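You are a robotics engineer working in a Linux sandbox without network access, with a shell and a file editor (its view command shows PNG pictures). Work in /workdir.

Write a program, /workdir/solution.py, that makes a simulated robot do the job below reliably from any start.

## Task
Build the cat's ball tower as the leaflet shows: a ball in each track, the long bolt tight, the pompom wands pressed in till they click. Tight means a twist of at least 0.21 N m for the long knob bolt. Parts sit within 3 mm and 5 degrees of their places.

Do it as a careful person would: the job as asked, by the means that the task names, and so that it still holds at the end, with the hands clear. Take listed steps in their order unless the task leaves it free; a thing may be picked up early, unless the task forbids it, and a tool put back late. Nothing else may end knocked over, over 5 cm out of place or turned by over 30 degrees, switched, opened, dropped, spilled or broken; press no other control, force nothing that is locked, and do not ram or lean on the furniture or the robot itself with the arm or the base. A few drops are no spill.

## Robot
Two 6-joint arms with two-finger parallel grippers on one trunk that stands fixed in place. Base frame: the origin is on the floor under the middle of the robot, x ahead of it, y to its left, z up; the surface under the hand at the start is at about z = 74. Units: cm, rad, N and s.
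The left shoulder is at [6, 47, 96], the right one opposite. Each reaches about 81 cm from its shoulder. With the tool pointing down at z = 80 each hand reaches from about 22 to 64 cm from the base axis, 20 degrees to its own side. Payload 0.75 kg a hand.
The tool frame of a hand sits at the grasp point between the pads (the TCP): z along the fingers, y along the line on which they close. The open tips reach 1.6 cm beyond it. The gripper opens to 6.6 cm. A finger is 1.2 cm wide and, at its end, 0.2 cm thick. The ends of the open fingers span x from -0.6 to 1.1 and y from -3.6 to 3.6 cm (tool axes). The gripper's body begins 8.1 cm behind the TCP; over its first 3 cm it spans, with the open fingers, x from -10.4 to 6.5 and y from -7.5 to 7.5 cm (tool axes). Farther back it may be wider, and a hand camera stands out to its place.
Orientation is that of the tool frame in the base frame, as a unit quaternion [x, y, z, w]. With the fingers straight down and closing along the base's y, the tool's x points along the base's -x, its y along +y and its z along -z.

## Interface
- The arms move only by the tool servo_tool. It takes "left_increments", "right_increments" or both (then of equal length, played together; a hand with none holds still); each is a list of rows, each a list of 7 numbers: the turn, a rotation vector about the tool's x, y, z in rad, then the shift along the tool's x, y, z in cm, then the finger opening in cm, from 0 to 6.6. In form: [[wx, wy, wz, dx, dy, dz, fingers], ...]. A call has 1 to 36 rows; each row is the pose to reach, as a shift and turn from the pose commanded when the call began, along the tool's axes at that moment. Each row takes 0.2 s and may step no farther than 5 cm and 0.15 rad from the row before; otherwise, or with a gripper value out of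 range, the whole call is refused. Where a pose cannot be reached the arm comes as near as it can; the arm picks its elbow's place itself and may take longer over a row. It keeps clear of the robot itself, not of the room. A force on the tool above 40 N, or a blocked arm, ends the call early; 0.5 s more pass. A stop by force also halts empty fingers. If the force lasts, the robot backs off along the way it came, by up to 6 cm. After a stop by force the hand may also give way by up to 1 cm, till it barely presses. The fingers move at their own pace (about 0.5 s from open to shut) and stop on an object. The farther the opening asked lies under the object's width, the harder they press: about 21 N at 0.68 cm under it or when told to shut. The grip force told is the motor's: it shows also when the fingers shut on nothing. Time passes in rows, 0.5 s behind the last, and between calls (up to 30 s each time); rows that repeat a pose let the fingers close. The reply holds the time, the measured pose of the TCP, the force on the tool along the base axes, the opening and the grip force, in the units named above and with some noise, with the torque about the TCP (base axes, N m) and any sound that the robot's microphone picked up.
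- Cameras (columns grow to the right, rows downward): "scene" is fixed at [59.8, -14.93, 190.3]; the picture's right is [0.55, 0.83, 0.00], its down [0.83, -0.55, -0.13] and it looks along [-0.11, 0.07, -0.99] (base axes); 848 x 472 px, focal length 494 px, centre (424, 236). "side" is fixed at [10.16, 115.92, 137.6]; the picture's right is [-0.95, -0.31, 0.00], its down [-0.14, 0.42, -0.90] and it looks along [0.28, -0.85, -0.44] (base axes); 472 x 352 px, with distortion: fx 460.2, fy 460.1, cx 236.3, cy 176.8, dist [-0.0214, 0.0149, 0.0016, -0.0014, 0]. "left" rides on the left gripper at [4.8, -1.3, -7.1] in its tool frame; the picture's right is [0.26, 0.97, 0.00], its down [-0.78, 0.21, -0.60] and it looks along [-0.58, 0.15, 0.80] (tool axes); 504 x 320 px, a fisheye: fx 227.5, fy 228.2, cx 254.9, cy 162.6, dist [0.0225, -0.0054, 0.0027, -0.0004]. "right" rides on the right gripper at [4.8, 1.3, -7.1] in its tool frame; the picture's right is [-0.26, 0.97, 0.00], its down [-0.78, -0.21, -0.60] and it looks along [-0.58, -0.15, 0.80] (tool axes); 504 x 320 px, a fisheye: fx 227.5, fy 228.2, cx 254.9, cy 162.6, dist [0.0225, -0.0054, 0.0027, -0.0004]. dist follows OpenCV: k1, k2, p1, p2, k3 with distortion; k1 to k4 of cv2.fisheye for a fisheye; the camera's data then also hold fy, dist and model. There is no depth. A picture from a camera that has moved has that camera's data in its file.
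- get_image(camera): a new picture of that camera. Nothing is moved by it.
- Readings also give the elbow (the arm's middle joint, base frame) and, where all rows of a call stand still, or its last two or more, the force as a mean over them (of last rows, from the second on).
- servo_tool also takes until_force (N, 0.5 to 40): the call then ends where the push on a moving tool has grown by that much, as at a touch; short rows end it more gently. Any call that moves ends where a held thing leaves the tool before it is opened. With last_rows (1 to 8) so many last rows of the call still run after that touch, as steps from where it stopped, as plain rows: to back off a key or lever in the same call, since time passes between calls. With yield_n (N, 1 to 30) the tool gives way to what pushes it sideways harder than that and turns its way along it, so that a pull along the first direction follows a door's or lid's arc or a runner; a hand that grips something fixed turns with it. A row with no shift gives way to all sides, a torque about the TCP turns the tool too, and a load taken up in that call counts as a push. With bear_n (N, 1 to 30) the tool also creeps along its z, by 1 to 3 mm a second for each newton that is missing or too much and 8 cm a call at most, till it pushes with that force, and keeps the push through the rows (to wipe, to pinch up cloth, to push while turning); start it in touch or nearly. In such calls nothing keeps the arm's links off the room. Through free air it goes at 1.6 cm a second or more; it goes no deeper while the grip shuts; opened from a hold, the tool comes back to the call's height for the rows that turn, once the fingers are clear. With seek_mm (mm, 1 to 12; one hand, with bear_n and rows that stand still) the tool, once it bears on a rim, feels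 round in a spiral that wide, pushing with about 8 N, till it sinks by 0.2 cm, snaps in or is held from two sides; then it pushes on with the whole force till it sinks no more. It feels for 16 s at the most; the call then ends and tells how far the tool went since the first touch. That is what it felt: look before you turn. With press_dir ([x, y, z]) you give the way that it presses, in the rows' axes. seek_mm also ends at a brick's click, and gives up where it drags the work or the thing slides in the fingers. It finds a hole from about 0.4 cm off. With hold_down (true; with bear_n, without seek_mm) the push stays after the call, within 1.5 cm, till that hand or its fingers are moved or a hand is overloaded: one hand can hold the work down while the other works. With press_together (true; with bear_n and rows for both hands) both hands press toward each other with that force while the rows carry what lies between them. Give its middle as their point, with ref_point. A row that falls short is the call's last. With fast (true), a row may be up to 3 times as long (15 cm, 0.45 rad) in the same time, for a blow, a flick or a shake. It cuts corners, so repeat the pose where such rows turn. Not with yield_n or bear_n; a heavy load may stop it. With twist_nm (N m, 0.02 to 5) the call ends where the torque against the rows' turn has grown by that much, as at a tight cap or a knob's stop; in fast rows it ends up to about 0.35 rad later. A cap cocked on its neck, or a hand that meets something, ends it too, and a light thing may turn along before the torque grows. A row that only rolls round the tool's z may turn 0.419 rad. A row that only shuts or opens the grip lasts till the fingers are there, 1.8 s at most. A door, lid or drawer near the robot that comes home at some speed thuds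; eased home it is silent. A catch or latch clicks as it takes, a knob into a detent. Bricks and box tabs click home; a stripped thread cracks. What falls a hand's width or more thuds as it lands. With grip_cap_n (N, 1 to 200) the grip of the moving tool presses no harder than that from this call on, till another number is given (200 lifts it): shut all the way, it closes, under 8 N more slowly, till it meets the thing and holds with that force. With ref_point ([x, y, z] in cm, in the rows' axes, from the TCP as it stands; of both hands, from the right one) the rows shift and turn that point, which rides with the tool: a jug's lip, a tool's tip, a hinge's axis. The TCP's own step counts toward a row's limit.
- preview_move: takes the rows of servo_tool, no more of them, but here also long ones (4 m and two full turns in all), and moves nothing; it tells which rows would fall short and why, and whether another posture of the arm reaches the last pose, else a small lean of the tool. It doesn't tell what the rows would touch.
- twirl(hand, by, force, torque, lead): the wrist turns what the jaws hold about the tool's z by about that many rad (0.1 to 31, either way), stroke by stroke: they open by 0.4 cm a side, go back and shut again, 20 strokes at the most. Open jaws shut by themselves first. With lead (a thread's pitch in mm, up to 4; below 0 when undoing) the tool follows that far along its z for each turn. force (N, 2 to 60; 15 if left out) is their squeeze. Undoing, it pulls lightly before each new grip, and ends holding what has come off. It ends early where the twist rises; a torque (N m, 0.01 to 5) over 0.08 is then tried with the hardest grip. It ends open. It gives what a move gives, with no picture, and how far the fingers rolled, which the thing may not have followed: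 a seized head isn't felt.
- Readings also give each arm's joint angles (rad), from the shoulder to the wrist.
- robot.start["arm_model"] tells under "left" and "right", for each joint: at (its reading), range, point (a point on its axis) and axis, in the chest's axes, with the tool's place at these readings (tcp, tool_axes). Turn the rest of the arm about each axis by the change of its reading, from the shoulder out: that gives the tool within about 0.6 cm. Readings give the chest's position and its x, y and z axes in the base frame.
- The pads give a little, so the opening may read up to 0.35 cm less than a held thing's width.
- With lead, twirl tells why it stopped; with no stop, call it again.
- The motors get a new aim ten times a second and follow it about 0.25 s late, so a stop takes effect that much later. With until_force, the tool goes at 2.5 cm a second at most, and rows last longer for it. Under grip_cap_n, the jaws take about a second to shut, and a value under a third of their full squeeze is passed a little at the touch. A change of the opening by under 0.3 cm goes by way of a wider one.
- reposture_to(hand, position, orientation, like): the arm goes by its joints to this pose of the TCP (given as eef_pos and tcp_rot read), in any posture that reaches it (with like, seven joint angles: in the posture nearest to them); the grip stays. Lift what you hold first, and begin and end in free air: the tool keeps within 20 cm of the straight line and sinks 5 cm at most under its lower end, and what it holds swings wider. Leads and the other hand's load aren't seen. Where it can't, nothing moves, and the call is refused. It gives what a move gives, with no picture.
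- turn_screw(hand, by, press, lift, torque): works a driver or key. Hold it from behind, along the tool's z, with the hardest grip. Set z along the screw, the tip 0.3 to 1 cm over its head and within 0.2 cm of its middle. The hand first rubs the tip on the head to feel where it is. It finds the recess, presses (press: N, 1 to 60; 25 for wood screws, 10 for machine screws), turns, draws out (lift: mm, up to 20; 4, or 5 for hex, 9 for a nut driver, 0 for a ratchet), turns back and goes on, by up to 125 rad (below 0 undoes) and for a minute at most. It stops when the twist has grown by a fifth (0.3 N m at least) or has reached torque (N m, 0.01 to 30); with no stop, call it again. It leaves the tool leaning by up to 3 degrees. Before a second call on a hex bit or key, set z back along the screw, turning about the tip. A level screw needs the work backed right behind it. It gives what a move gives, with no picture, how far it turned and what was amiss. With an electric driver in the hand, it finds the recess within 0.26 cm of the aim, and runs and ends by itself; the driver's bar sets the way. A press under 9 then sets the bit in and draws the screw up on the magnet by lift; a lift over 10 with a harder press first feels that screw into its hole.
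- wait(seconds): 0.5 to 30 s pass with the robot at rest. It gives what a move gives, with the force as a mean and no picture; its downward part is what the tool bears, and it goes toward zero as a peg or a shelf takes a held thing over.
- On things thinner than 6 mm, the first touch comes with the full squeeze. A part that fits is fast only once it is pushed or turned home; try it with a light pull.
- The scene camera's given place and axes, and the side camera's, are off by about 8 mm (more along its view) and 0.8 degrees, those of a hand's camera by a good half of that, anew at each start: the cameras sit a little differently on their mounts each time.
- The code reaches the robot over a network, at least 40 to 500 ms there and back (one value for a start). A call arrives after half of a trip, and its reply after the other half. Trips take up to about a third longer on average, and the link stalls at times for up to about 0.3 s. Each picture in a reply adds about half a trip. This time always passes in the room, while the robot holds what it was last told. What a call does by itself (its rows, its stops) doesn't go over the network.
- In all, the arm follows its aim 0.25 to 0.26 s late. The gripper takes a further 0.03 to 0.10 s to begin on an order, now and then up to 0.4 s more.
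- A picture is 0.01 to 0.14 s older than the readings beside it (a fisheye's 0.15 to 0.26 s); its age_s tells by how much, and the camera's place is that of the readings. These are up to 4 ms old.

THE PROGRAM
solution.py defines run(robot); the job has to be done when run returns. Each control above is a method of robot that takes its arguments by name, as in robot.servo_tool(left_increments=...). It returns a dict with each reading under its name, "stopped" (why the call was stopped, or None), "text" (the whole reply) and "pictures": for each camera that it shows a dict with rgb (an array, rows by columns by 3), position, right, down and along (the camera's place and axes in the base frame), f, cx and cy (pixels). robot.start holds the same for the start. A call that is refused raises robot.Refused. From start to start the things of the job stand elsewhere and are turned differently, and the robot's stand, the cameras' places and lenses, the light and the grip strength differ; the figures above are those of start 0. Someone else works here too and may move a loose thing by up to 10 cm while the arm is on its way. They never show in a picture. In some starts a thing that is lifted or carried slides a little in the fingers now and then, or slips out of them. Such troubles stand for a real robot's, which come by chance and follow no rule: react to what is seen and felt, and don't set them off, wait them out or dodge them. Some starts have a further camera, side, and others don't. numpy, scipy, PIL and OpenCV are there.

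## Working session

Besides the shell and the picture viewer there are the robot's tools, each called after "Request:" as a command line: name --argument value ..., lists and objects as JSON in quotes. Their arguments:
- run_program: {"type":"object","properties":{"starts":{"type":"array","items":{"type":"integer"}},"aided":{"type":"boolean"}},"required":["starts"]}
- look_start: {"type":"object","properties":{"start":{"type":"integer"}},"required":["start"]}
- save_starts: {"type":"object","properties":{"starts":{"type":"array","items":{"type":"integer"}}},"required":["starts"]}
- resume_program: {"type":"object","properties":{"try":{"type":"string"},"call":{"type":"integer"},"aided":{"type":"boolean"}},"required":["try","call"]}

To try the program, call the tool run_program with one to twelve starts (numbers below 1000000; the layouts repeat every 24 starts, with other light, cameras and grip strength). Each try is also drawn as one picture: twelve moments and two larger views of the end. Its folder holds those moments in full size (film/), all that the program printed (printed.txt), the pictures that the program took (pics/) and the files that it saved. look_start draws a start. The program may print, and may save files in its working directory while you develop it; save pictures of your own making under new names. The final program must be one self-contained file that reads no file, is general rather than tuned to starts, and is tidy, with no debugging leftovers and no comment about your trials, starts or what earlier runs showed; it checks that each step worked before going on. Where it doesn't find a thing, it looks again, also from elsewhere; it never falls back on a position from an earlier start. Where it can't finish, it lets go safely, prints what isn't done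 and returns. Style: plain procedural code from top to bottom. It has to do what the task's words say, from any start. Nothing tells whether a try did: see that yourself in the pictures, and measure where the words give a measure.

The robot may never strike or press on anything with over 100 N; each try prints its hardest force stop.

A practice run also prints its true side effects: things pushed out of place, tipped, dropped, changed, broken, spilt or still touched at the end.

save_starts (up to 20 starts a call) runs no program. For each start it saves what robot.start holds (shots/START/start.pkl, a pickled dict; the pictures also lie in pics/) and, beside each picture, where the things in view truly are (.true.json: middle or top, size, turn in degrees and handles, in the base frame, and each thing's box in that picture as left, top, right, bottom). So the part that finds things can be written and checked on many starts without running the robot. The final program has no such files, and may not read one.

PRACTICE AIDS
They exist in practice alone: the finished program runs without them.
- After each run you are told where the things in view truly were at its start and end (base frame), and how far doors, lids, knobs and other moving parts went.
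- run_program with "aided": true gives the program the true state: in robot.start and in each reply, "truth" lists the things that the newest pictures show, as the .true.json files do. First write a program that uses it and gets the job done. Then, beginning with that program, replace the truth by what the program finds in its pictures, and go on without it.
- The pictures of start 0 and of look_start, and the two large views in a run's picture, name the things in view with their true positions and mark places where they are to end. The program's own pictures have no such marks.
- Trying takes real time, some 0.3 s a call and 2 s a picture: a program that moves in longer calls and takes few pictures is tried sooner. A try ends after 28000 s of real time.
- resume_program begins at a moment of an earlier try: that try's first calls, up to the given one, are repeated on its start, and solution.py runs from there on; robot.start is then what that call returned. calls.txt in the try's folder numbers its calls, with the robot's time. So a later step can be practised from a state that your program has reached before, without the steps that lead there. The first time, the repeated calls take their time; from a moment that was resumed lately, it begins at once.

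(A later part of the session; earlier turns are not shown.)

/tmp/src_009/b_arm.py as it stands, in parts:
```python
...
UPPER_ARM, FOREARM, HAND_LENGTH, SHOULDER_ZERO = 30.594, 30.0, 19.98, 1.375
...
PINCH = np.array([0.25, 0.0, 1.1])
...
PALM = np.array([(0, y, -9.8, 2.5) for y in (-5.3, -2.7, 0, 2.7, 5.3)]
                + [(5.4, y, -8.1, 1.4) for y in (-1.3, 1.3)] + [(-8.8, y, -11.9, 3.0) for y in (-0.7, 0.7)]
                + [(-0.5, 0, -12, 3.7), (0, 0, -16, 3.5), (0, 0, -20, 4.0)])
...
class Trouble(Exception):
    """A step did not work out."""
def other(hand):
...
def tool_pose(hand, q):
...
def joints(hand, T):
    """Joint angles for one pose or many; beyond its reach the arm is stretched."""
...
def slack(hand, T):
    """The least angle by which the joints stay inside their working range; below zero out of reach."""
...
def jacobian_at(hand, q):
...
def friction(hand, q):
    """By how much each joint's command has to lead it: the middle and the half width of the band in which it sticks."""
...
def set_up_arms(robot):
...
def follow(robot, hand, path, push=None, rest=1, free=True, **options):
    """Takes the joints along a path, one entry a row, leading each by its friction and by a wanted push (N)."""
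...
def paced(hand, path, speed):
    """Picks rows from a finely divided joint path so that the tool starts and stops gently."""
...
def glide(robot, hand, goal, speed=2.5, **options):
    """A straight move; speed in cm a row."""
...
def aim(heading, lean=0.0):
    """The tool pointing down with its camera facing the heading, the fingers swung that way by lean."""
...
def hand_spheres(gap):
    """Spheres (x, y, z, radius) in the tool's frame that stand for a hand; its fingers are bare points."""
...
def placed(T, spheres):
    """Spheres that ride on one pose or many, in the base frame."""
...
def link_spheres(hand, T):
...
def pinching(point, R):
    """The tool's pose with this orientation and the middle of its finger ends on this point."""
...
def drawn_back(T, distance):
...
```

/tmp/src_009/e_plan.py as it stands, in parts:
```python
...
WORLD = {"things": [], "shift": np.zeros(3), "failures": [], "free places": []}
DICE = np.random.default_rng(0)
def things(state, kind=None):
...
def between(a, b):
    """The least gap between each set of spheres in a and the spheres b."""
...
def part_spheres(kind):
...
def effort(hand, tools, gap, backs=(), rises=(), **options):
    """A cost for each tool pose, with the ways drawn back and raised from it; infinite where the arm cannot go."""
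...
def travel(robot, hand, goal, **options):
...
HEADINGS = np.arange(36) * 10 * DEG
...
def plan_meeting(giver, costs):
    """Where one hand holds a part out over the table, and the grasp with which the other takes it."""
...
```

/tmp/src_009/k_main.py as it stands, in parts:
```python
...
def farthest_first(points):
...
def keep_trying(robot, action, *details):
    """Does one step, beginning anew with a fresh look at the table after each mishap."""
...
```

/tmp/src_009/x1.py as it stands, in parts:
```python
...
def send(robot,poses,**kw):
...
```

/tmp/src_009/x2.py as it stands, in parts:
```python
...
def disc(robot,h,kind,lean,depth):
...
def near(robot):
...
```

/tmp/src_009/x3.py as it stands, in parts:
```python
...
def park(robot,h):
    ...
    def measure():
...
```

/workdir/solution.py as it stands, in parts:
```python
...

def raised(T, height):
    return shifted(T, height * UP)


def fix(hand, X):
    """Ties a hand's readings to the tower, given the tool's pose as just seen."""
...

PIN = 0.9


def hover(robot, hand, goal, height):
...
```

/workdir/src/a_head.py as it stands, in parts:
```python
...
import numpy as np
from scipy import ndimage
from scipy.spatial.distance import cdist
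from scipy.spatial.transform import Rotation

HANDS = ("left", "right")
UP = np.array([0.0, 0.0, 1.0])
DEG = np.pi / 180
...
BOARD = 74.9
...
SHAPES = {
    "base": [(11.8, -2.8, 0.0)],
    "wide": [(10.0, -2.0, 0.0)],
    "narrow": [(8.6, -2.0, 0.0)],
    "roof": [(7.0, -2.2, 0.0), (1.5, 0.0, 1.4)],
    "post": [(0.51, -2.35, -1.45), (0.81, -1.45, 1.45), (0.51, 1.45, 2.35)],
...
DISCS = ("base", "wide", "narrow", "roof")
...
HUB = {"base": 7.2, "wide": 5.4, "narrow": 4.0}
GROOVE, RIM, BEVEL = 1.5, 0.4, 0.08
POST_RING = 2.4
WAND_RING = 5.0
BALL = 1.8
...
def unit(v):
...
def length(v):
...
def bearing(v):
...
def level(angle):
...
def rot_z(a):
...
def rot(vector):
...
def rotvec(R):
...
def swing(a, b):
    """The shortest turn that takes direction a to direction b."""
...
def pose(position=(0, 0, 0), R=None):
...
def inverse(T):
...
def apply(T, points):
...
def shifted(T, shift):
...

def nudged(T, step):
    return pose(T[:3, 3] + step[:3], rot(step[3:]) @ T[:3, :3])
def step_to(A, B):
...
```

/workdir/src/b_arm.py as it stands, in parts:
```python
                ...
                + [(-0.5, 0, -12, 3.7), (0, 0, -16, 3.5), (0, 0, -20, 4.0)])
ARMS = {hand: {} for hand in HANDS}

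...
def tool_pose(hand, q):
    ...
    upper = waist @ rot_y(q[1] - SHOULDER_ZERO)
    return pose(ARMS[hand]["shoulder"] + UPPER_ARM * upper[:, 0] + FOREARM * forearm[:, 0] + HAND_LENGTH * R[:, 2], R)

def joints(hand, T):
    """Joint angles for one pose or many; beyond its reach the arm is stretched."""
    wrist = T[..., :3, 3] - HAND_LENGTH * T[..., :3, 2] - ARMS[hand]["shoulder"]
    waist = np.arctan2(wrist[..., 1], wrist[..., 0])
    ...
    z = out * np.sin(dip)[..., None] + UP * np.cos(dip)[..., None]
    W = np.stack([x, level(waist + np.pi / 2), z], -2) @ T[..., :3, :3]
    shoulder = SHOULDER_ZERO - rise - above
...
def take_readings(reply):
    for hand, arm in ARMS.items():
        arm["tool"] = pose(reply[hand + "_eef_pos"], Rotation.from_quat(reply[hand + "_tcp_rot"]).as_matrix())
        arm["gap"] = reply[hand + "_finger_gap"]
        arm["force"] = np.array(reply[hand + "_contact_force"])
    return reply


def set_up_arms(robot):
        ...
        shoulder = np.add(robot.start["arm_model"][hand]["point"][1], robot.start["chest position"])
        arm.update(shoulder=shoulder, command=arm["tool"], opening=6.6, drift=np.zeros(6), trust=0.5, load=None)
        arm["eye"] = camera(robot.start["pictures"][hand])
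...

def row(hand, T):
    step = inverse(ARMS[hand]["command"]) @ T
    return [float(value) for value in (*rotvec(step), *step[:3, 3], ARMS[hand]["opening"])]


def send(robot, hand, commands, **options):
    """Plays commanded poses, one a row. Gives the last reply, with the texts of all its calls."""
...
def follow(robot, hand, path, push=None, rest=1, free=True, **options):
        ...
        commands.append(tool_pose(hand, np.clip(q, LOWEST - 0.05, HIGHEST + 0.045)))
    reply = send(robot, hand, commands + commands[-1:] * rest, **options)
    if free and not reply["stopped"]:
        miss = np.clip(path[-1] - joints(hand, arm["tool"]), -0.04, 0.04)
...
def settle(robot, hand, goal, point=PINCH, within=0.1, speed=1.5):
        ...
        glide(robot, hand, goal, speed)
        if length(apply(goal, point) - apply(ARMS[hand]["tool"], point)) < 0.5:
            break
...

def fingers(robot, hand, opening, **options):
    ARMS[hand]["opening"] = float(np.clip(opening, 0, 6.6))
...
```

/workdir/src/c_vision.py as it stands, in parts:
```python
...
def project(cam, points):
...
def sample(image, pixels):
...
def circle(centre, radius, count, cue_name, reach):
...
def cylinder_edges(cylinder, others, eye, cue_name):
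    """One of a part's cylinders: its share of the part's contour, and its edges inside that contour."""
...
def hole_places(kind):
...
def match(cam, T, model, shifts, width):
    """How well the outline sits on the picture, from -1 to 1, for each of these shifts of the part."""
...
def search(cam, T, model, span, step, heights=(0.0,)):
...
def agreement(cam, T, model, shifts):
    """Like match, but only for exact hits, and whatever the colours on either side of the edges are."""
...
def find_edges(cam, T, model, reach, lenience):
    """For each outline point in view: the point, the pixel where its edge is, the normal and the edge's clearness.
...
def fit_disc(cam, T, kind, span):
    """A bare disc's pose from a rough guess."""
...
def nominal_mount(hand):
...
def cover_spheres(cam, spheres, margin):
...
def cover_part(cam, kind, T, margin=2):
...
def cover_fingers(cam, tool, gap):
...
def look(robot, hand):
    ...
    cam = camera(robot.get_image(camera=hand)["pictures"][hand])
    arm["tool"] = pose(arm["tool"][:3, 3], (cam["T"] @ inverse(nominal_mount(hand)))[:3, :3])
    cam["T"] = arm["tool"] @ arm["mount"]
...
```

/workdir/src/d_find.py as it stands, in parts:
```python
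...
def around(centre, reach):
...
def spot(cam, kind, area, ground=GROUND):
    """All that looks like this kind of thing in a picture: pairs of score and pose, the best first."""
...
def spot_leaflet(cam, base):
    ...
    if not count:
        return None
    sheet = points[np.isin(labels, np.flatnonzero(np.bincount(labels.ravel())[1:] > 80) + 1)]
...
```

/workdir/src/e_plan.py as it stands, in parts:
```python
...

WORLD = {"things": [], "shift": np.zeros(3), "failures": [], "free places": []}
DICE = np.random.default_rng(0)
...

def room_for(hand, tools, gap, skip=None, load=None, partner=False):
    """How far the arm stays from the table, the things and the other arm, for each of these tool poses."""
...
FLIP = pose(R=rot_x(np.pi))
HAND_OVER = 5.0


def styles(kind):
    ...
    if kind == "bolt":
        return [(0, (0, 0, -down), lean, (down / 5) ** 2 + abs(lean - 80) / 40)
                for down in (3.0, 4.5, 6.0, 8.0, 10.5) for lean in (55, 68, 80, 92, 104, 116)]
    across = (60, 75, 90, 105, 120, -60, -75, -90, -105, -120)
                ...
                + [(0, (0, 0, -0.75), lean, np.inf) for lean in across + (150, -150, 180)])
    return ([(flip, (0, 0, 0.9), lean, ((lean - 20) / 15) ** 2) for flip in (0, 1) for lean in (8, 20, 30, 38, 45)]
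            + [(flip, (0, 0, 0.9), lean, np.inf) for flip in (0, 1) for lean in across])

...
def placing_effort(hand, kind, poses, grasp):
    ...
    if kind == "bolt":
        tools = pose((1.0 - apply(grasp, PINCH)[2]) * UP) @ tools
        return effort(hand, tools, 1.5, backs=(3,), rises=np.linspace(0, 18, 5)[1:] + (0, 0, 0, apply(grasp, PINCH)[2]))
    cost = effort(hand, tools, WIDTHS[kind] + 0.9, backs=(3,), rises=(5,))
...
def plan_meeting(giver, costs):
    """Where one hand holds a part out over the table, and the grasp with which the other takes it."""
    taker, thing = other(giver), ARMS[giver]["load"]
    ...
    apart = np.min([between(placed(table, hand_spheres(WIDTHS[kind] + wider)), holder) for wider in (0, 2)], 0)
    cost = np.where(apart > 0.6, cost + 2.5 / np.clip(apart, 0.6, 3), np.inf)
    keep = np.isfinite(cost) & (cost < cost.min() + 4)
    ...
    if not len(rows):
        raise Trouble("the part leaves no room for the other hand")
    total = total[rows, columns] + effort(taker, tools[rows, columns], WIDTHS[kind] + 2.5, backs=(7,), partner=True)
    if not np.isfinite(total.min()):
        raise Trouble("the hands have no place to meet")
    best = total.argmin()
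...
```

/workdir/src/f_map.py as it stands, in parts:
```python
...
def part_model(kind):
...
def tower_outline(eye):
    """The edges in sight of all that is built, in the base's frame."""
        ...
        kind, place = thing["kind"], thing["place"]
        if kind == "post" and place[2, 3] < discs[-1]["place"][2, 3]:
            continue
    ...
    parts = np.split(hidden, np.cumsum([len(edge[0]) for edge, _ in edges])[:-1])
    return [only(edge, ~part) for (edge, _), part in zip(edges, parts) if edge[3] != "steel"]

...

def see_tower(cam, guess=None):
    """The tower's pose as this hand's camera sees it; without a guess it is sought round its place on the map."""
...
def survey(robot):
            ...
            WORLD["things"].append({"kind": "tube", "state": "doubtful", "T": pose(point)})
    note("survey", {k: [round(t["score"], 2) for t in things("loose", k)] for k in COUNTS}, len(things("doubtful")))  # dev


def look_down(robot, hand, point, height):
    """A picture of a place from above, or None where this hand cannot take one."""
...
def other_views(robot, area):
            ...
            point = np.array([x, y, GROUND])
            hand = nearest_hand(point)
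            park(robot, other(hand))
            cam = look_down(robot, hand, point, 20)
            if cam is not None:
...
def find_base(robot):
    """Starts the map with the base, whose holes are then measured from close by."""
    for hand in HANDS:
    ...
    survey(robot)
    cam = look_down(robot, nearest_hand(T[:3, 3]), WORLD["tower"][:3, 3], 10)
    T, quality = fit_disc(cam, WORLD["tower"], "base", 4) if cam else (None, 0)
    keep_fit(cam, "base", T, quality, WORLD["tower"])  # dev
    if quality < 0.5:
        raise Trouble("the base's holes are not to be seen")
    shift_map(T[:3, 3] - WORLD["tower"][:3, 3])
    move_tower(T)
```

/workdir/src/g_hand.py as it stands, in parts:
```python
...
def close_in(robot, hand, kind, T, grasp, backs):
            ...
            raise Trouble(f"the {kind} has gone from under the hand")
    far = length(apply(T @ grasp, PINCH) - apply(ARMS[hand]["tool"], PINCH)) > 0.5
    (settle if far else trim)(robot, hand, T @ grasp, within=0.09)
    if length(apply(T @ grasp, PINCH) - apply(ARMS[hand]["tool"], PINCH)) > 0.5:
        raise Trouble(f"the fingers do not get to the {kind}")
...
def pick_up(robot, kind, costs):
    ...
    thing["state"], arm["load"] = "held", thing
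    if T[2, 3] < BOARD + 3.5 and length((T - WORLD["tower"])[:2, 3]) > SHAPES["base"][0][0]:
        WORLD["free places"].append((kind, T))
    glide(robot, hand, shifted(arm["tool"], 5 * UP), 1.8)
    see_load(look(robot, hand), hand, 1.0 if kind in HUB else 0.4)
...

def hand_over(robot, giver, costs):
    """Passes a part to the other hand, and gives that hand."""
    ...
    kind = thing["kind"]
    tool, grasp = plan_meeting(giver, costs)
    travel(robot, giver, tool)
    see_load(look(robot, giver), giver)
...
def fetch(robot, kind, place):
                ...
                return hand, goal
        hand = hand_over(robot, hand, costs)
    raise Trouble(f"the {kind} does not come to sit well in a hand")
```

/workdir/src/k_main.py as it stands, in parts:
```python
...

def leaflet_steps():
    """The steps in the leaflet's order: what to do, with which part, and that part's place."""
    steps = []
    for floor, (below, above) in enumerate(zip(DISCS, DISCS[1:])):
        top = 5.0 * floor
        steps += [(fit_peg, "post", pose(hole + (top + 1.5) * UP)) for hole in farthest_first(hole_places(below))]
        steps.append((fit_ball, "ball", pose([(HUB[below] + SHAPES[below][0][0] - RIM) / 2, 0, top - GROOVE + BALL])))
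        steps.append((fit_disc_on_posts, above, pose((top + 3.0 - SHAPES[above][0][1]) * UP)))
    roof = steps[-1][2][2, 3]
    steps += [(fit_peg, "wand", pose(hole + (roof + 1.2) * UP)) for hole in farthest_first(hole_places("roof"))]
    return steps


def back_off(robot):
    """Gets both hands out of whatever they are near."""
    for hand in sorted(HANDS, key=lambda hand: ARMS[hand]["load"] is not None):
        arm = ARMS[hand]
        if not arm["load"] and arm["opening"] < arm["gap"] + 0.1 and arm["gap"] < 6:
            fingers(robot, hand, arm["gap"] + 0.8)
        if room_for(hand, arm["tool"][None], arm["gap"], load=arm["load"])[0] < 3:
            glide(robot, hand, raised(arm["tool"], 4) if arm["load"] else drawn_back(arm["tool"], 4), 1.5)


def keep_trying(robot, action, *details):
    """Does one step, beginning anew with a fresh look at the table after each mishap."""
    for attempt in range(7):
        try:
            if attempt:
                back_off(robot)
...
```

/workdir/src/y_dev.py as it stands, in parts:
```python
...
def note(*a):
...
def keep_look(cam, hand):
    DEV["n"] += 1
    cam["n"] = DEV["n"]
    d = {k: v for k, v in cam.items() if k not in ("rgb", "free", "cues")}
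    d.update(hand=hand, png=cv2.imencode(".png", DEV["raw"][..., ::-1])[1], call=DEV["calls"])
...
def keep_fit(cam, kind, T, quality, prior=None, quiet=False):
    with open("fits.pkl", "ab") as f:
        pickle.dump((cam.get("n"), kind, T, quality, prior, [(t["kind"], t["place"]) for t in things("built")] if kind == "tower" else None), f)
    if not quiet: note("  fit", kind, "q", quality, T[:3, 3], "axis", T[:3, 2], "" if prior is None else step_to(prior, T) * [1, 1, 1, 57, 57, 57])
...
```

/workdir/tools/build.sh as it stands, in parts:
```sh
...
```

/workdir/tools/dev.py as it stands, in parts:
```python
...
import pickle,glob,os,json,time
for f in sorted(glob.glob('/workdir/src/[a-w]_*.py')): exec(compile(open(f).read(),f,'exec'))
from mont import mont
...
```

```bash
cd /workdir && cat > /tmp/u1.py <<'E'
import sys;sys.path.insert(0,'/workdir/tools')
from dev import *
import collections
S=collections.defaultdict(list);N=[]
for d in sorted(glob.glob('runs/010_*')):
    res=pickle.load(open(d+'/res.pkl','rb'));M={m[0]:m for m in unpickle(d+'/moves.pkl')}
    W=[m[4] for m in M.values() if m[1]=='wait'][:4]
    N.append([np.std([w['right_'+k] for w in W],0,ddof=1).mean() for k in('eef_pos','tcp_rot','joint angles')])
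    for share,stride,rows,c0,o in res:
        o=np.array(o);lat=length(o[:,:2]);sel=(o[:,2]>-.35)&(np.arange(len(o))>1)
        S[share,stride,rows].append((lat[sel],len(o),o[0,2],lat[0]))
print(np.array(N)*1000)
for k in sorted(S):
    l=np.concatenate([a[0] for a in S[k]]);print(np.array(k),len(S[k]),'rms mm %.2f  p90 %.2f steps %.1f z0 %.2f lat0 %.2f'%(10*np.sqrt((l**2).mean()),10*np.percentile(l,90),np.mean([a[1] for a in S[k]]),np.mean([a[2] for a in S[k]]),np.mean([a[3] for a in S[k]])))
np.set_printoptions(precision=1)
d='runs/010_start0';res=pickle.load(open(d+'/res.pkl','rb'));M={m[0]:m for m in unpickle(d+'/moves.pkl')}
def tl(r): return pose(r['right_eef_pos'],Rotation.from_quat(r['right_tcp_rot']).as_matrix())
def jj(r): return np.array(r['right_joint angles'])[[0,1,3,4,5,6]]
for share,stride,rows,c0,o in [res[i] for i in(0,1,6,7,12)]:
    print(share,stride,rows)
    for i in range(len(o)+2):
        m=M[c0+i+1]
        if m[1]=='servo_tool':
            r=np.array(m[2]['right_increments']);
            if len(r)>2: break
            r=r[-1];C0=m[3]['right'];C1=C0@pose(r[3:6],rot(r[:3]));dc=joints('right',C1)-joints('right',C0)
        else: dc=np.zeros(6)
        print('  ',o[i][:3]*10 if i<len(o) else '', 'cmd',dc*1000,'got',(jj(m[4])-jj(M[c0+i][4]))*1000,(tl(m[4])-tl(M[c0+i][4]))[:3,3]*10)
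E
python3 /tmp/u1.py
```

```text
[[1.67 0.12 0.08]
 [5.52 0.   0.  ]
 [0.   0.   0.07]
 [2.72 0.   0.37]
 [1.92 0.   0.14]
 [2.72 0.   0.14]]
[0.4 0.1 1. ] 11 rms mm 1.10  p90 1.49 steps 5.8 z0 -0.72 lat0 0.25
[0.4 0.1 2. ] 10 rms mm 1.05  p90 1.59 steps 6.9 z0 -0.79 lat0 0.27
[0.4 0.2 1. ] 5 rms mm 0.99  p90 1.36 steps 4.4 z0 -0.74 lat0 0.15
[0.4 0.2 2. ] 9 rms mm 0.95  p90 1.43 steps 4.6 z0 -0.72 lat0 0.25
[0.7 0.1 1. ] 12 rms mm 0.78  p90 1.03 steps 7.1 z0 -0.71 lat0 0.23
[0.7 0.1 2. ] 3 rms mm 1.31  p90 1.87 steps 4.0 z0 -0.63 lat0 0.29
[0.7 0.2 1. ] 10 rms mm 1.26  p90 1.74 steps 4.8 z0 -0.69 lat0 0.19
[0.7 0.2 2. ] 12 rms mm 1.01  p90 1.55 steps 4.4 z0 -0.71 lat0 0.16
[1.  0.1 1. ] 10 rms mm 1.18  p90 1.89 steps 6.3 z0 -0.58 lat0 0.17
[1.  0.1 2. ] 5 rms mm 1.86  p90 2.76 steps 7.8 z0 -0.76 lat0 0.33
[1.  0.2 1. ] 13 rms mm 1.45  p90 2.34 steps 4.3 z0 -0.70 lat0 0.22
[1.  0.2 2. ] 8 rms mm 1.20  p90 1.65 steps 4.4 z0 -0.72 lat0 0.23
1.0 0.1 1
   [ 0.3  1.3 -6.1] cmd [ 0.6  2.8 -0.1  6.6 -4.3  0.4] got [0. 3. 0. 1. 0. 6.] [-0.2  0.1 -2. ]
   [ 0.6  1.1 -4.1] cmd [ 0.2  3.  -0.1  4.4 -5.6 -2.4] got [-1.  2.  0. 11. -4. -7.] [-0.1  1.6 -0.6]
   [ 0.7 -0.8 -3.5] cmd [-5.2  2.1  0.4 -8.4 -3.1  0. ] got [-2.  5.  0. -4. -1.  0.] [ 1.1 -2.  -2. ]
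   [-0.3  1.4 -1.5] cmd [ 8.1  2.4 -0.1 10.8 -2.  -1.8] got [ 2.  0.  2.  7. -9.  0.] [0.7 2.5 0.3]
   [-1.2 -1.4 -1.9] cmd [ -0.6 -39.5   4.   -8.8   9.5  -3.6] got [ 0.  0.  1. -5.  0. -2.] [-0.5 -0.8 -0.6]
   [-0.7 -0.4 -1.3] cmd [-0.   0.6  1.7 -0.8  0.4  0.2] got [ 0.  0.  2.  0.  9. -7.] [-2.1 -1.  -0.9]
   [ 1.7  0.7 -0.3] cmd [0. 0. 0. 0. 0. 0.] got [ 0. -2.  0.  0.  1.  0.] [-0.2  0.   0. ]
    cmd [0. 0. 0. 0. 0. 0.] got [0. 0. 0. 0. 0. 0.] [0.  0.  0.2]
    cmd [0. 0. 0. 0. 0. 0.] got [ 0. -1.  0.  0.  0.  0.] [-0.3  0.   0.5]
1.0 0.2 2
   [-0.6 -1.1 -7.3] cmd [-0.3  2.3  2.1 -6.4  0.3  6.9] got [0. 5. 0. 2. 2. 0.] [-0.6  0.1 -2.8]
   [ 0.2 -1.2 -4.5] cmd [-0.1  3.5  0.6 -6.4 -1.4  3.7] got [ 0.  2.  2. -9.  0.  6.] [ 0.1 -1.2 -1. ]
   [ 0.1  0.3 -3.4] cmd [ 0.4  4.2  0.2  0.2 -3.   4.1] got [ 0.  4.  0.  0. -4.  7.] [ 0.  -0.1 -2. ]
   [ 0.1  0.4 -1.4] cmd [ 0.7  3.1  0.1  0.1 -2.5 -0.5] got [ 0.  1.  2.  0. -3.  0.] [ 0.3  0.2 -1.3]
0.4 0.1 2
   [ 1.7  0.3 -7.2] cmd [-1.5  2.8 -0.1 -0.5 -7.   0.6] got [ 0.  6.  1. -5. -9.  7.] [ 1.7  0.  -2.7]
   [-0.2  0.3 -4.5] cmd [ 0.1  1.8  0.1  2.3 -0.8 -2.1] got [ 0.  0.  0. -2.  0.  2.] [ 0.2 -0.1 -0.3]
   [-0.4  0.4 -4.2] cmd [ 0.   1.7  0.2  2.8 -0.4 -2.4] got [ 0.  3.  0.  4.  0. -9.] [-0.4  0.3 -2. ]
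   [ 0.1  0.1 -2.2] cmd [-0.1  1.9  0.1  0.6 -1.3  0.6] got [0. 2. 0. 1. 0. 0.] [ 0.1  0.3 -0.7]
   [ 0.1 -0.1 -1.5] cmd [-0.3  1.7  0.2 -0.  -0.9  2.7] got [-2.  2.  2.  0. -7.  4.] [ 0.6  0.5 -0.4]
   [-0.7 -0.8 -1.2] cmd [-0.2 -0.1  2.6 -0.1  4.2 -0.1] got [ 0.  0.  0.  0.  4. -2.] [-1.  -0.6 -1.4]
   [0.6 0.  0.3] cmd [0. 0. 0. 0. 0. 0.] got [0. 0. 2. 2. 0. 0.] [-0.2  0.  -0.3]
    cmd [0. 0. 0. 0. 0. 0.] got [0. 0. 0. 0. 0. 0.] [-0.2 -0.3  0. ]
    cmd [0. 0. 0. 0. 0. 0.] got [0. 1. 0. 0. 0. 0.] [ 0.2  0.  -0.9]
1.0 0.1 1
   [-2.   1.  -7.5] cmd [ 0.1  0.2  2.4  9.5  8.8 -0.1] got [-2.  0.  3.  7.  2. -1.] [-1.6  0.  -1.5]
   [-0.   1.  -5.9] cmd [  0.1   2.4  -0.4   3.6 -10.5  -0.5] got [0. 3. 0. 0. 0. 7.] [ 0.  -0.2 -2.1]
   [ 0.1  1.2 -3.7] cmd [ 0.1  2.4 -0.   4.3 -4.4 -6.2] got [ 0.  2.  2.  3. -7. -2.] [-0.1  1.1 -0.4]
   [ 0.1 -0.1 -3.4] cmd [-0.1  1.8  0.1 -0.2 -0.8 -5.2] got [ 0.  3.  0.  4.  0. -9.] [-0.3  0.3 -2.1]
   [ 0.6 -0.4 -1.3] cmd [-1.2  1.9  0.1 -0.5 -1.6 -0.4] got [ 0.  2.  0.  1.  0. -2.] [ 0.   0.1 -1.1]
1.0 0.2 2
   [-1.5 -0.6 -7.2] cmd [ 0.3  0.8  3.9  6.4  9.1 -0.5] got [ 0.  0.  9.  5. -4.  3.] [-1.9 -0.7 -3.1]
   [ 0.7  0.1 -4. ] cmd [ -0.5   4.4  -0.5  -6.6 -10.9  -7.4] got [ 0.  6.  0. -2.  0. -7.] [ 0.   0.  -2.3]
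   [ 0.7  0.3 -1.7] cmd [-0.1  3.7 -0.  -1.2 -4.3 -1.9] got [-2.  3.  2.  0. -5. -3.] [ 1.2 -0.3 -1.8]
   [-0.6  0.5  0.1] cmd [0. 0. 0. 0. 0. 0.] got [0. 0. 0. 0. 0. 0.] [ 0.   0.  -0.5]
    cmd [0. 0. 0. 0. 0. 0.] got [0. 0. 0. 0. 0. 0.] [0.  0.1 0.2]
    cmd [0. 0. 0. 0. 0. 0.] got [-2.  2.  0.  0. -2.  0.] [ 0.2 -0.1 -0.5]
```

```bash
cd /workdir && cat > tools/ed.py <<'E'
"""helpers: sub(file, old, new), redo(file, name, text) replaces a top-level function, cut(file, name)"""
import re,glob
def path(f): return glob.glob('/workdir/src/'+f+'*.py')[0]
def sub(f,a,b):
    p=path(f);s=open(p).read();assert s.count(a)==1,(f,a,s.count(a));open(p,'w').write(s.replace(a,b))
def redo(f,name,text):
    p=path(f);s=open(p).read();m=re.search(r'^def %s\(.*?(?=^\S|\Z)'%name,s,re.S|re.M);assert m,name
    open(p,'w').write(s[:m.start()]+(text.strip('\n')+'\n\n\n' if text else '')+s[m.end():])
def cut(f,name): redo(f,name,'')
E
cp -r src /tmp/src_010; python3 - <<'E'
import sys;sys.path.insert(0,'tools')
from ed import *
sub('b','''    return pose(ARMS[hand]["shoulder"] + UPPER_ARM * upper[:, 0] + FOREARM * forearm[:, 0] + HAND_LENGTH * R[:, 2], R)''',
'''    reach = UPPER_ARM * upper[:, 0] + FOREARM * forearm[:, 0] + HAND_LENGTH * R[:, 2]
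    return pose(ARMS[hand]["shoulder"] + reach, ARMS[hand]["tilt"] @ R)''')
sub('b','''    wrist = T[..., :3, 3] - HAND_LENGTH * T[..., :3, 2] - ARMS[hand]["shoulder"]''','''    R = ARMS[hand]["tilt"].T @ T[..., :3, :3]
    wrist = T[..., :3, 3] - HAND_LENGTH * R[..., 2] - ARMS[hand]["shoulder"]''')
sub('b','''z], -2) @ T[..., :3, :3]''','''z], -2) @ R''')
sub('b','''ARMS = {hand: {} for hand in HANDS}''','''# An arm's tilt turns its tool's orientation as read into the one it really has; all poses here are the real ones.
ARMS = {hand: {"tilt": np.eye(3)} for hand in HANDS}''')
sub('b','''        arm["tool"] = pose(reply[hand + "_eef_pos"], Rotation.from_quat(reply[hand + "_tcp_rot"]).as_matrix())''',
'''        arm["tool"] = pose(reply[hand + "_eef_pos"], arm["tilt"] @ Rotation.from_quat(reply[hand + "_tcp_rot"]).as_matrix())''')
sub('b','''        arm["force"] = np.array(reply[hand + "_contact_force"])
''','''        arm["force"] = np.array(reply[hand + "_contact_force"])
        arm["torque"] = np.array(reply[hand + "_wrist_torque"])
''')
sub('b','drift=np.zeros(6), trust','drift=np.zeros(6), play=np.zeros(6), trust')
redo('b','row','''
def row(hand, T):
    arm = ARMS[hand]
    step, axes = step_to(arm["command"], T), arm["command"][:3, :3].T
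    return [float(value) for value in (*axes @ step[3:], *axes @ arm["tilt"] @ step[:3], arm["opening"])]
''')
sub('b','''    reply = send(robot, hand, commands + commands[-1:] * rest, **options)
''','''    arm["play"] = state
    reply = send(robot, hand, commands + commands[-1:] * rest, **options)
''')
redo('b','trim','''
def miss_at(hand, goal, point):
    """The shift and turn that a point riding with the tool still has to make."""
    return step_to(ARMS[hand]["tool"] @ pose(point), goal @ pose(point))


def inch(robot, hand, miss, point):
    """One small step, made mostly by the joints that need not turn back for it."""
    arm = ARMS[hand]
    q = joints(hand, arm["tool"])
    jacobian = jacobian_at(hand, q)
    jacobian[:3] += np.cross(jacobian[3:].T, arm["tool"][:3, :3] @ point).T
    weight = np.array([30, 30, 12, 45, 45, 60])
    reluctance = np.array([150, 60, 100, 40, 40, 20]) + np.array([225, 900, 150, 60, 60, 30]) * [1 - arm["play"], 1 + arm["play"]]
    system = np.vstack([np.hstack([jacobian, -jacobian]) * weight[:, None], np.diag(reluctance.ravel())])
    step = np.subtract(*nnls(system, np.r_[miss * weight, np.zeros(12)])[0].reshape(2, 6))
    play = np.where(np.abs(step) > 0.0006, np.sign(step), arm["play"])
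    step = np.clip(step, -0.03, 0.03) + 0.6 * friction(hand, q)[1] * (play - arm["play"])
    arm["play"] = play
    send(robot, hand, [tool_pose(hand, joints(hand, arm["command"]) + step)])


def trim(robot, hand, goal, point=PINCH, within=0.1):
    for _ in range(4):
        miss = miss_at(hand, goal, point)
        note("trim", miss * [1, 1, 1, 57, 57, 57])  # dev
        if length(miss * [1, 1, 0.6, 0, 0, 2]) < within:
            break
        inch(robot, hand, miss, point)
''')
cut('b','creep')
sub('b','''        if length(apply(goal, point) - apply(ARMS[hand]["tool"], point)) < 0.5:''','''        if length(miss_at(hand, goal, point)[:3]) < 0.5:''')
sub('a','from scipy import ndimage\n','from scipy import ndimage\nfrom scipy.optimize import nnls\n')
sub('a','''def nudged(''','''def raised(T, height):
    return shifted(T, height * UP)


def nudged(''')

redo('c','fit','''
def fit(cams, T, model, spread, prior=None, reaches=(8, 5, 3, 2), lenience=0.7):
    """Pulls a part's pose onto its edges in one picture or a list of them. Gives the pose and the share of edges met.

    The spread says how far the pose may stray from the prior: six deviations, or the inverse of their covariance.
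    """
    cams = cams if isinstance(cams, list) else [cams]
    prior = T if prior is None else prior
    stiffness = np.diag(1 / np.asarray(spread, float) ** 2) if np.ndim(spread) == 1 else spread
    for reach in reaches:
        found = [find_edges(cam, T, model, reach, lenience) for cam in cams]
        if min(len(edges[0]) for edges in found) < 8:
            return T, 0.0
        for softness in (2.0, 1.3, 1.0, 1.0):
            system, pull, quality = stiffness, stiffness @ step_to(prior, T), 1.0
            for cam, (points, hits, normals, clearness, expected) in zip(cams, found):
                world = apply(T, points)
                pixels = project(cam, world)
                miss = ((pixels - hits) * normals).sum(1)
                slope = ((project(cam, world + 0.01 * np.eye(3)[:, None]) - pixels) * normals).sum(2).T / 0.01
                jacobian = np.hstack([slope, np.cross(world - T[:3, 3], slope)])
                weight = clearness / (1 + (miss / ((0.4 + 0.25 * reach) * softness)) ** 2) ** 2 / (0.5 * reach) ** 2
                system, pull = system + jacobian.T @ (weight[:, None] * jacobian), pull + jacobian.T @ (weight * miss)
                met = np.minimum(clearness * (1 + lenience), 1) * (np.abs(miss) < 1.2)
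                quality = min(quality, float(met.sum() / (expected.sum() + 3)))
            T = nudged(T, -np.linalg.solve(system, pull))
    return T, quality


def best_of(*fits):
    return max(fits, key=lambda pair: pair[1])
''')
cut('g','best_of')
sub('c','''(cam["T"] @ inverse(nominal_mount(hand)))[:3, :3])''','''arm["tilt"] @ (cam["T"] @ inverse(nominal_mount(hand)))[:3, :3])''')
s=open(path('c')).read()
s+='''def level_hand(hand, cam, T):
    """Corrects a hand's tilt, and its picture's, by a disc in it that lies level. Gives that disc's corrected pose."""
    arm, turn = ARMS[hand], swing(T[:3, 2], UP)
    T = inverse(cam["T"]) @ T
    arm["tilt"] = turn @ arm["tilt"]
    for name in ("tool", "command"):
        arm[name] = pose(arm[name][:3, 3], turn @ arm[name][:3, :3])
    cam["T"] = arm["tool"] @ arm["mount"]
    note("  tilt", hand, rotvec(arm["tilt"]) / DEG)  # dev
    return cam["T"] @ T


'''
open(path('c'),'w').write(s)

redo('f','see_tower','''
def turn_tower(cam, T):
    """Turns the tower's pose about its axis onto the holes and pegs in the picture."""
    def model(eye):
        return [edge for edge in tower_outline(eye) if edge[3] in ("dark", "white", "pink")]

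    turns = [T @ pose(R=rot_z(angle * DEG)) for angle in range(-60, 61, 4)]
    scores = np.ravel([match(cam, turned, model, np.zeros((1, 3)), 0.25) + np.zeros(1) for turned in turns])
    return turns[scores.argmax()] if scores.max() > scores[15] + 0.15 else T


def see_tower(hand, cam, before=(), still=False):
    """Finds the tower in a hand's picture, near where that hand saw it last, and sets the hand level by it.

    Before it stand parts (kind, pose, margin in pixels). For a hand that has kept still, the tower can only have slid.
    """
    arm, view = ARMS[hand], dict(cam, free=cam["free"].copy())
    for part in before:
        cover_part(view, *part)
    guess = arm["tower"]
    spread = [0.3, 0.3, 0.002, 1e-4, 1e-4, DEG] if still else [2, 2, 2, DEG, DEG, 4 * DEG]
    T, quality = fit(view, guess, tower_outline, spread)
    if quality < 0.7:
        rough = search(view, guess, tower_outline, 3.5, 0.5, (0.0,) if still else (-0.8, 0.0, 0.8))
        T, quality = best_of((T, quality), fit(view, rough, tower_outline, spread, reaches=(14, 10, 6, 4, 2)))
    if not still:
        T, quality = best_of((T, quality), fit(view, turn_tower(view, T), tower_outline, spread, reaches=(5, 3, 2)))
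    keep_fit(cam, "tower", T, quality, guess)  # dev
    if quality < 0.4:
        raise Trouble("the tower is not where it was")
    if not still or length(step_to(guess, T) * [1, 1, 0, 0, 0, 3]) > 0.12:
        arm["tower"] = level_hand(hand, cam, T)
''')
redo('f','look_down','''
def look_down(robot, hand, point, distance, lean=5):
    """A picture of a place from above, or None where this hand cannot take one."""
    toward = bearing(point - ARMS[hand]["shoulder"])
    ways = np.array([(turn, each, more) for turn in (0, -30, 30) for each in (5, 15, 25, 35, 45) for more in (0, 6, 12, 18)])
    tools = np.array([drawn_back(pinching(point, aim(toward + turn * DEG, each * DEG)), distance + more)
                      for turn, each, more in ways])
    cost = effort(hand, tools, 6.6) + ((ways[:, 1] - lean) / 30) ** 2 + ways[:, 2] / 3
    if not np.isfinite(cost.min()):
        return None
    park(robot, other(hand))
    ARMS[hand].update(opening=6.6, tower=WORLD["tower"])
    travel(robot, hand, tools[cost.argmin()])
    return look(robot, hand)
''')
sub('f','''            hand = nearest_hand(point)
            park(robot, other(hand))
            cam = look_down(robot, hand, point, 20)''','''            cam = look_down(robot, nearest_hand(point), point, 20)''')
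sub('f','''    cam = look_down(robot, nearest_hand(T[:3, 3]), WORLD["tower"][:3, 3], 10)
    T, quality = fit_disc(cam, WORLD["tower"], "base", 4) if cam else (None, 0)
    keep_fit(cam, "base", T, quality, WORLD["tower"])  # dev
    if quality < 0.5:
        raise Trouble("the base's holes are not to be seen")
''','''    near = nearest_hand(T[:3, 3])
    for hand in (other(near), near):
        cam = look_down(robot, hand, WORLD["tower"][:3, 3] - 8 * (hand != near) * unit(T[:3, 3] - ARMS[hand]["shoulder"]), 11)
        T, quality = fit_disc(cam, WORLD["tower"], "base", 6) if cam else (None, 0)
        keep_fit(cam, "base", T, quality, WORLD["tower"])  # dev
        if quality < 0.5:
            raise Trouble("the base's holes are not to be seen")
        T = level_hand(hand, cam, T)
''')
sub('f','''whose holes are then measured from close by."""''','''which each hand then measures from close by."""''')

sub('g','''    far = length(apply(T @ grasp, PINCH) - apply(ARMS[hand]["tool"], PINCH)) > 0.5
    (settle if far else trim)(robot, hand, T @ grasp, within=0.09)
    if length(apply(T @ grasp, PINCH) - apply(ARMS[hand]["tool"], PINCH)) > 0.5:''','''    adjust(robot, hand, T @ grasp)
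    if length(miss_at(hand, T @ grasp, PINCH)[:3]) > 0.5:''')
sub('b','''def fingers(''','''def adjust(robot, hand, goal, point=PINCH, within=0.12):
    """Like settle, but by small steps alone where the tool is nearly there."""
    far = length(miss_at(hand, goal, point) * [1, 1, 1, 12, 12, 12]) > 0.6
    (settle if far else trim)(robot, hand, goal, point, within)


def fingers(''')
sub('g','''    if T[2, 3] < BOARD + 3.5 and length((T - WORLD["tower"])[:2, 3]) > SHAPES["base"][0][0]:
        WORLD["free places"].append((kind, T))
''','''    if length((T - WORLD["tower"])[:2, 3]) > SHAPES["base"][0][0]:
        WORLD["free places"].append((kind, underside(kind, T)))
''')
sub('e','''def room_for(''','''def underside(kind, T):
    """The point under a part's middle, level with its lowest point."""
    spheres = placed(T, part_spheres(kind))
    return np.array([*spheres[:, :2].mean(0), (spheres[:, 2] - spheres[:, 3]).min()])


def room_for(''')
sub('g','''def hand_over(''','''def set_down(robot, hand):
    """Puts the part in this hand on a place from which one of its kind, or a disc, has been taken."""
    arm, load = ARMS[hand], ARMS[hand]["load"]
    kind, grip = load["kind"], load["grip"]
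    places = [place for was, place in WORLD["free places"] if was == kind or was in DISCS]
    turns = [pose(R=aim(heading, lean * DEG)) for heading in HEADINGS[::2] for lean in range(-45, 50, 6)]
    tools = np.array([shifted(turn, place - underside(kind, turn @ grip)) for place in places for turn in turns])
    if not len(tools):
        raise Trouble(f"there is no place to put the {kind} down")
    slant = np.arccos(np.clip((tools @ grip)[:, 2, 2], -1, 1))
    unrest = slant if kind in DISCS else np.minimum(slant + (kind == "bolt"), np.abs(slant - np.pi / 2)) * (kind != "ball")
    cost = effort(hand, pose(2 * UP) @ tools, arm["gap"] + 1, rises=(4,), load=load) + 25 * unrest
    if not np.isfinite(cost.min()):
        raise Trouble(f"the {hand} hand reaches no place to put the {kind} down")
    note("set down", kind, cost.min())  # dev
    travel(robot, hand, raised(tools[cost.argmin()], 4))
    glide(robot, hand, tools[cost.argmin()], 1.2, free=False)
    let_go(robot, hand)


def hand_over(''')
sub('g','''        hand = hand_over(robot, hand, costs)
    raise Trouble''','''        meeting = plan_meeting(hand, costs)
        if meeting is None:
            break
        hand = hand_over(robot, hand, *meeting)
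    set_down(robot, hand)
    raise Trouble''')
sub('g','def hand_over(robot, giver, costs):','def hand_over(robot, giver, tool, grasp):')
sub('g','''    tool, grasp = plan_meeting(giver, costs)
''','')
sub('e','''        raise Trouble("the part leaves no room for the other hand")''','        return None')
sub('e','''        raise Trouble("the hands have no place to meet")''','        return None')
sub('e','''    cost = np.where(apart > 0.6, cost + 2.5 / np.clip(apart, 0.6, 3), np.inf)''','''    cost = np.where(apart > 0.3, cost + 2.5 / np.clip(apart, 0.3, 3), np.inf)''')
sub('e','''with which the other takes it."""''','''with which the other takes it; or None."""''')
sub('e','''    return ([(flip, (0, 0, 0.9), lean, ((lean - 20) / 15) ** 2) for flip in (0, 1) for lean in (8, 20, 30, 38, 45)]
            + [(flip, (0, 0, 0.9), lean, np.inf) for flip in (0, 1) for lean in across])''','''    return ([(flip, (0, 0, up), lean, ((lean - 32) / 13) ** 2 + 3 * (up - 0.8))
             for flip in (0, 1) for up in (0.8, 1.1) for lean in (12, 23, 31, 38, 45)]
            + [(flip, (0, 0, 1.05), lean, np.inf) for flip in (0, 1) for lean in across])''')
sub('e','''        return [(0, (0, 0, -down), lean, (down / 5) ** 2 + abs(lean - 80) / 40)
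                for down in (3.0, 4.5, 6.0, 8.0, 10.5)''','''        return [(0, (0, 0, -down), lean, (down / 4) ** 2 + abs(lean - 80) / 40)
                for down in (3.0, 4.5, 6.0, 7.5)''')
sub('e','''        tools = pose((1.0 - apply(grasp, PINCH)[2]) * UP) @ tools
        return effort(hand, tools, 1.5, backs=(3,), rises=np.linspace(0, 18, 5)[1:] + (0, 0, 0, apply(grasp, PINCH)[2]))''',
'''        lowest = BOLT_RELEASE - apply(grasp, PINCH)[2]
        return effort(hand, pose(lowest * UP) @ tools, 1.5, backs=(3,), rises=np.linspace(0, 21.5 - lowest, 5)[1:])''')
sub('e','HAND_OVER = 5.0\n','HAND_OVER = 5.0\nBOLT_RELEASE = 0.6\n')
E
cat > src/h_fit.py <<'E'
# ---------------------------------------------------------------- guiding a part by sight
# Poses named X, goal or place are in the tower's frame, whose origin is the middle of the base's top.
# Each arm keeps the tower's pose as it follows from that arm's own readings.

def part_now(hand):
    return inverse(ARMS[hand]["tower"]) @ ARMS[hand]["tool"] @ ARMS[hand]["load"]["grip"]


def tool_for(hand, X):
    return ARMS[hand]["tower"] @ X @ inverse(ARMS[hand]["load"]["grip"])


def sight(robot, hand):
    """Measures with a hand's own camera where its part is."""
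    arm, load = ARMS[hand], ARMS[hand]["load"]
    cam = look(robot, hand)
    see_load(cam, hand)
    see_tower(hand, cam, [(load["kind"], arm["tool"] @ load["grip"], 2)])
    note_part(hand)  # dev


def viewpoints(hand, marks, busy):
    """Poses from which a free hand sees these points while the other works at the poses busy, and their costs."""
    arm, worker, count = ARMS[hand], ARMS[other(hand)], 8000
    heading, rise, distance, roll = DICE.uniform([0, 22 * DEG, 20, 0], [2 * np.pi, 52 * DEG, 38, 2 * np.pi], (count, 4)).T
    eyes = marks[0] + distance[:, None] * (level(heading) * np.cos(rise)[:, None] + UP * np.sin(rise)[:, None])
    along = unit(unit(marks - eyes[:, None]).mean(1) + DICE.normal(0, 0.14, (count, 3)))
    right = unit(np.cross(along, UP))
    right = right * np.cos(roll)[:, None] + np.cross(along, right) * np.sin(roll)[:, None]
    views = np.tile(np.eye(4), (count, 1, 1))
    views[:, :3] = np.stack([right, np.cross(along, right), along, eyes], 2)
    tools = views @ inverse(arm["mount"])
    in_sight = sample(arm["eye"]["free"], project(arm["eye"], (marks - tools[:, None, :3, 3]) @ tools[:, :3, :3]))
    cost = 0.2 * distance + ((rise - 36 * DEG) / (12 * DEG)) ** 2 + 10 * (2 - in_sight.mean(1) - in_sight[:, 0])
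    keep = np.argsort(cost + 60 * np.maximum(0.42 - slack(hand, tools), 0) ** 2)[:900]
    tools, eyes, cost = tools[keep], eyes[keep], cost[keep]

    body = np.concatenate([placed(busy, hand_spheres(worker["gap"])[3::4]), placed(busy, PALM), link_spheres(other(hand), busy)], 1)
    load = placed(busy @ worker["load"]["grip"], part_spheres(worker["load"]["kind"]))
    own = np.concatenate([placed(tools, hand_spheres(6.6)[::4]), placed(tools, PALM), link_spheres(hand, tools)], 1)
    apart = np.minimum(between(own, np.vstack([*body, *load])), room_for(hand, tools, 6.6) + 1)
    lines = eyes[:, None] + (marks[0] - eyes[:, None]) * np.linspace(0, 0.8, 12)[:, None]
    hidden = between(np.concatenate([lines, 0 * lines[..., :1]], 2), body[-1])
    cost += effort(hand, tools, 6.6) + np.where(apart > 3, 0.5 * np.maximum(6 - apart, 0) ** 2, np.inf)
    if not np.isfinite(cost.min()):
        raise Trouble("the free hand finds no place to watch from")
    return tools, cost + np.maximum(3.5 - hidden, 0) ** 2


def watch(robot, hand, margin, viewpoint=None):
    """A picture by the other hand, less this hand, in the tower's frame; taken from a new viewpoint if one is given."""
    arm, load, watcher = ARMS[hand], ARMS[hand]["load"], ARMS[other(hand)]
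    if viewpoint is not None:
        watcher.update(opening=6.6, tower=WORLD["tower"])
        travel(robot, other(hand), viewpoint)
        note("view", apply(inverse(WORLD["tower"]), (viewpoint @ watcher["mount"])[:3, 3]))  # dev
    cam = look(robot, other(hand))
    part = watcher["tower"] @ part_now(hand)
    cover_fingers(cam, part @ inverse(load["grip"]), arm["gap"])
    cover_spheres(cam, placed(part @ inverse(load["grip"]), PALM), 0.3)
    see_tower(other(hand), cam, [(load["kind"], part, margin)], viewpoint is None)
    return dict(cam, T=inverse(watcher["tower"]) @ cam["T"])


def watch_disc(robot, hand, span=0.5):
    """Measures with the other hand's camera where this hand's disc is."""
    arm, load = ARMS[hand], ARMS[hand]["load"]
    cam = watch(robot, hand, int(3 + 6 * span))
    X, quality = see_part(cam, load["kind"], part_now(hand), span, 5 * DEG)
    if span > 1 or quality < 0.6:
        X, quality = best_of((X, quality), fit_disc(cam, X, load["kind"], 1.5))
    if quality < 0.4:
        raise Trouble(f"the {load['kind']} is not to be seen over the tower")
    R = arm["tower"][:3, :3] @ X[:3, :3]
    part = pose(apply(arm["tool"], PINCH) - R @ apply(inverse(load["grip"]), PINCH), R)
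    load["grip"], arm["tower"] = inverse(arm["tool"]) @ part, part @ inverse(X)
    note_part(hand)  # dev


def watch_bolt(robot, hand, viewpoints=(None,)):
    """Measures with the other hand's camera where this hand's bolt is; only two viewpoints tell its distance."""
    def score(tilt):
        T = nudged(grip, np.r_[0, 0, 0, np.cross(grip[:3, 2], way) * tilt * DEG])
        scores = agreement(cams[-1], T, lambda eye: model(eye)[:1], steps * way) - 0.04 * length(steps) - 0.006 * abs(tilt)
        return shifted(T, steps[scores.argmax()] * way), scores.max()

    arm, load = ARMS[hand], ARMS[hand]["load"]
    model, steps, cams = part_model("bolt"), np.linspace(-2, 2, 67)[:, None], []
    for viewpoint in viewpoints:
        cam, grip = watch(robot, hand, 6, viewpoint), load["grip"]
        cams.append(dict(cam, T=inverse(arm["tool"]) @ arm["tower"] @ cam["T"]))
        way = unit(np.cross(grip[:3, 2], (cams[0]["T"] - grip)[:3, 3]))
        way = np.cross(way, grip[:3, 2]) if len(cams) > 1 else way
        T = best_of(*map(score, np.arange(-9, 9.1, 0.4)))[0]
        scores = agreement(cams[-1], T, lambda eye: model(eye)[1:], steps * T[:3, 2]) - 0.08 * length(steps)
        T = shifted(T, steps[scores.argmax()] * T[:3, 2])
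        T, quality = fit(cams, T, model, [0.08] * 3 + [0.4 * DEG] * 3, reaches=(2, 2))
        for each in cams: keep_fit(each, "bolt", T, quality, grip)  # dev
        if quality < 0.3:
            raise Trouble("the bolt is not to be seen over the tower")
        load["grip"] = T
        note_part(hand)  # dev


def knob_outline(eye):
    return cylinder_edges(SHAPES["bolt"][1], [], eye, "dark")


def knob_height(hand, cam, place):
    """How far the knob of the bolt in the tower stands above its place; None where there is no knob."""
    arm, steps = ARMS[hand], np.linspace(-0.5, 2.0, 51)[:, None] * UP
    see_tower(hand, cam, [("knob", arm["tower"] @ raised(place, height), 4) for height in (0, 1)])
    T = arm["tower"] @ place
    scores = agreement(cam, T, knob_outline, steps) + match(cam, T, knob_outline, steps, 0.15)
    keep_fit(cam, "bolt", shifted(T, steps[scores.argmax()]), scores.max(), T)  # dev
    return steps[scores.argmax(), 2] if scores.max() > 0.6 else None


def seated(hand, cam, kind, goal, still=False):
    """Whether a hand's picture shows a part that has been let go in its place."""
    if kind == "bolt":
        return knob_height(hand, cam, goal) is not None
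    arm = ARMS[hand]
    see_tower(hand, cam, [(kind, arm["tower"] @ goal, 6)], still)
    cam = dict(cam, T=inverse(arm["tower"]) @ cam["T"])
    for thing in things("built", kind):
        if length((thing["place"] - cam["T"])[:3, 3]) < length((goal - cam["T"])[:3, 3]):
            cover_part(cam, kind, thing["place"])
    X, quality = best_of(*(see_part(cam, kind, raised(goal, height), 0.2) for height in (0, PIN)))
    offset, tilt = (X - goal)[:3, 3], np.arccos(min(X[2, 2], 1)) / DEG
    if kind not in DISCS:
        offset, tilt = np.cross(offset, unit((goal - cam["T"])[:3, 3])), tilt / 2.5
    note("seat", kind, (X - goal)[:3, 3], length(offset), tilt, quality)  # dev
    return quality > 0.45 and length(offset) < 0.3 and tilt < 2.5


def ball_in_track(robot, place):
    for hand in HANDS:
        park(robot, hand)
    top = top_disc()
    centre, radius = top["T"][:3, 3], SHAPES[top["kind"]][0][0]
    balls = spot(scene_view(robot), "ball", around(centre, radius), centre[2] - GROOVE)
    note("balls", [(round(score, 2), round(length((T[:3, 3] - centre)[:2]), 2)) for score, T in balls], place[0, 3])  # dev
    return any(score > 0.5 and abs(length((T[:3, 3] - centre)[:2]) - place[0, 3]) < 1.0 for score, T in balls)


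def in_place(robot, kind, place):
    """Takes a fresh look at whether a part is in its place."""
    if kind == "ball":
        return ball_in_track(robot, place)
    point = apply(WORLD["tower"], place[:3, 3])
    hand = nearest_hand(point)
    short = (13 if kind in DISCS else 3) * level(bearing(point - ARMS[hand]["shoulder"]))
    cam = look_down(robot, hand, point - short, 9, 25)
    return cam is not None and seated(hand, cam, kind, place)


# ---------------------------------------------------------------- fitting parts

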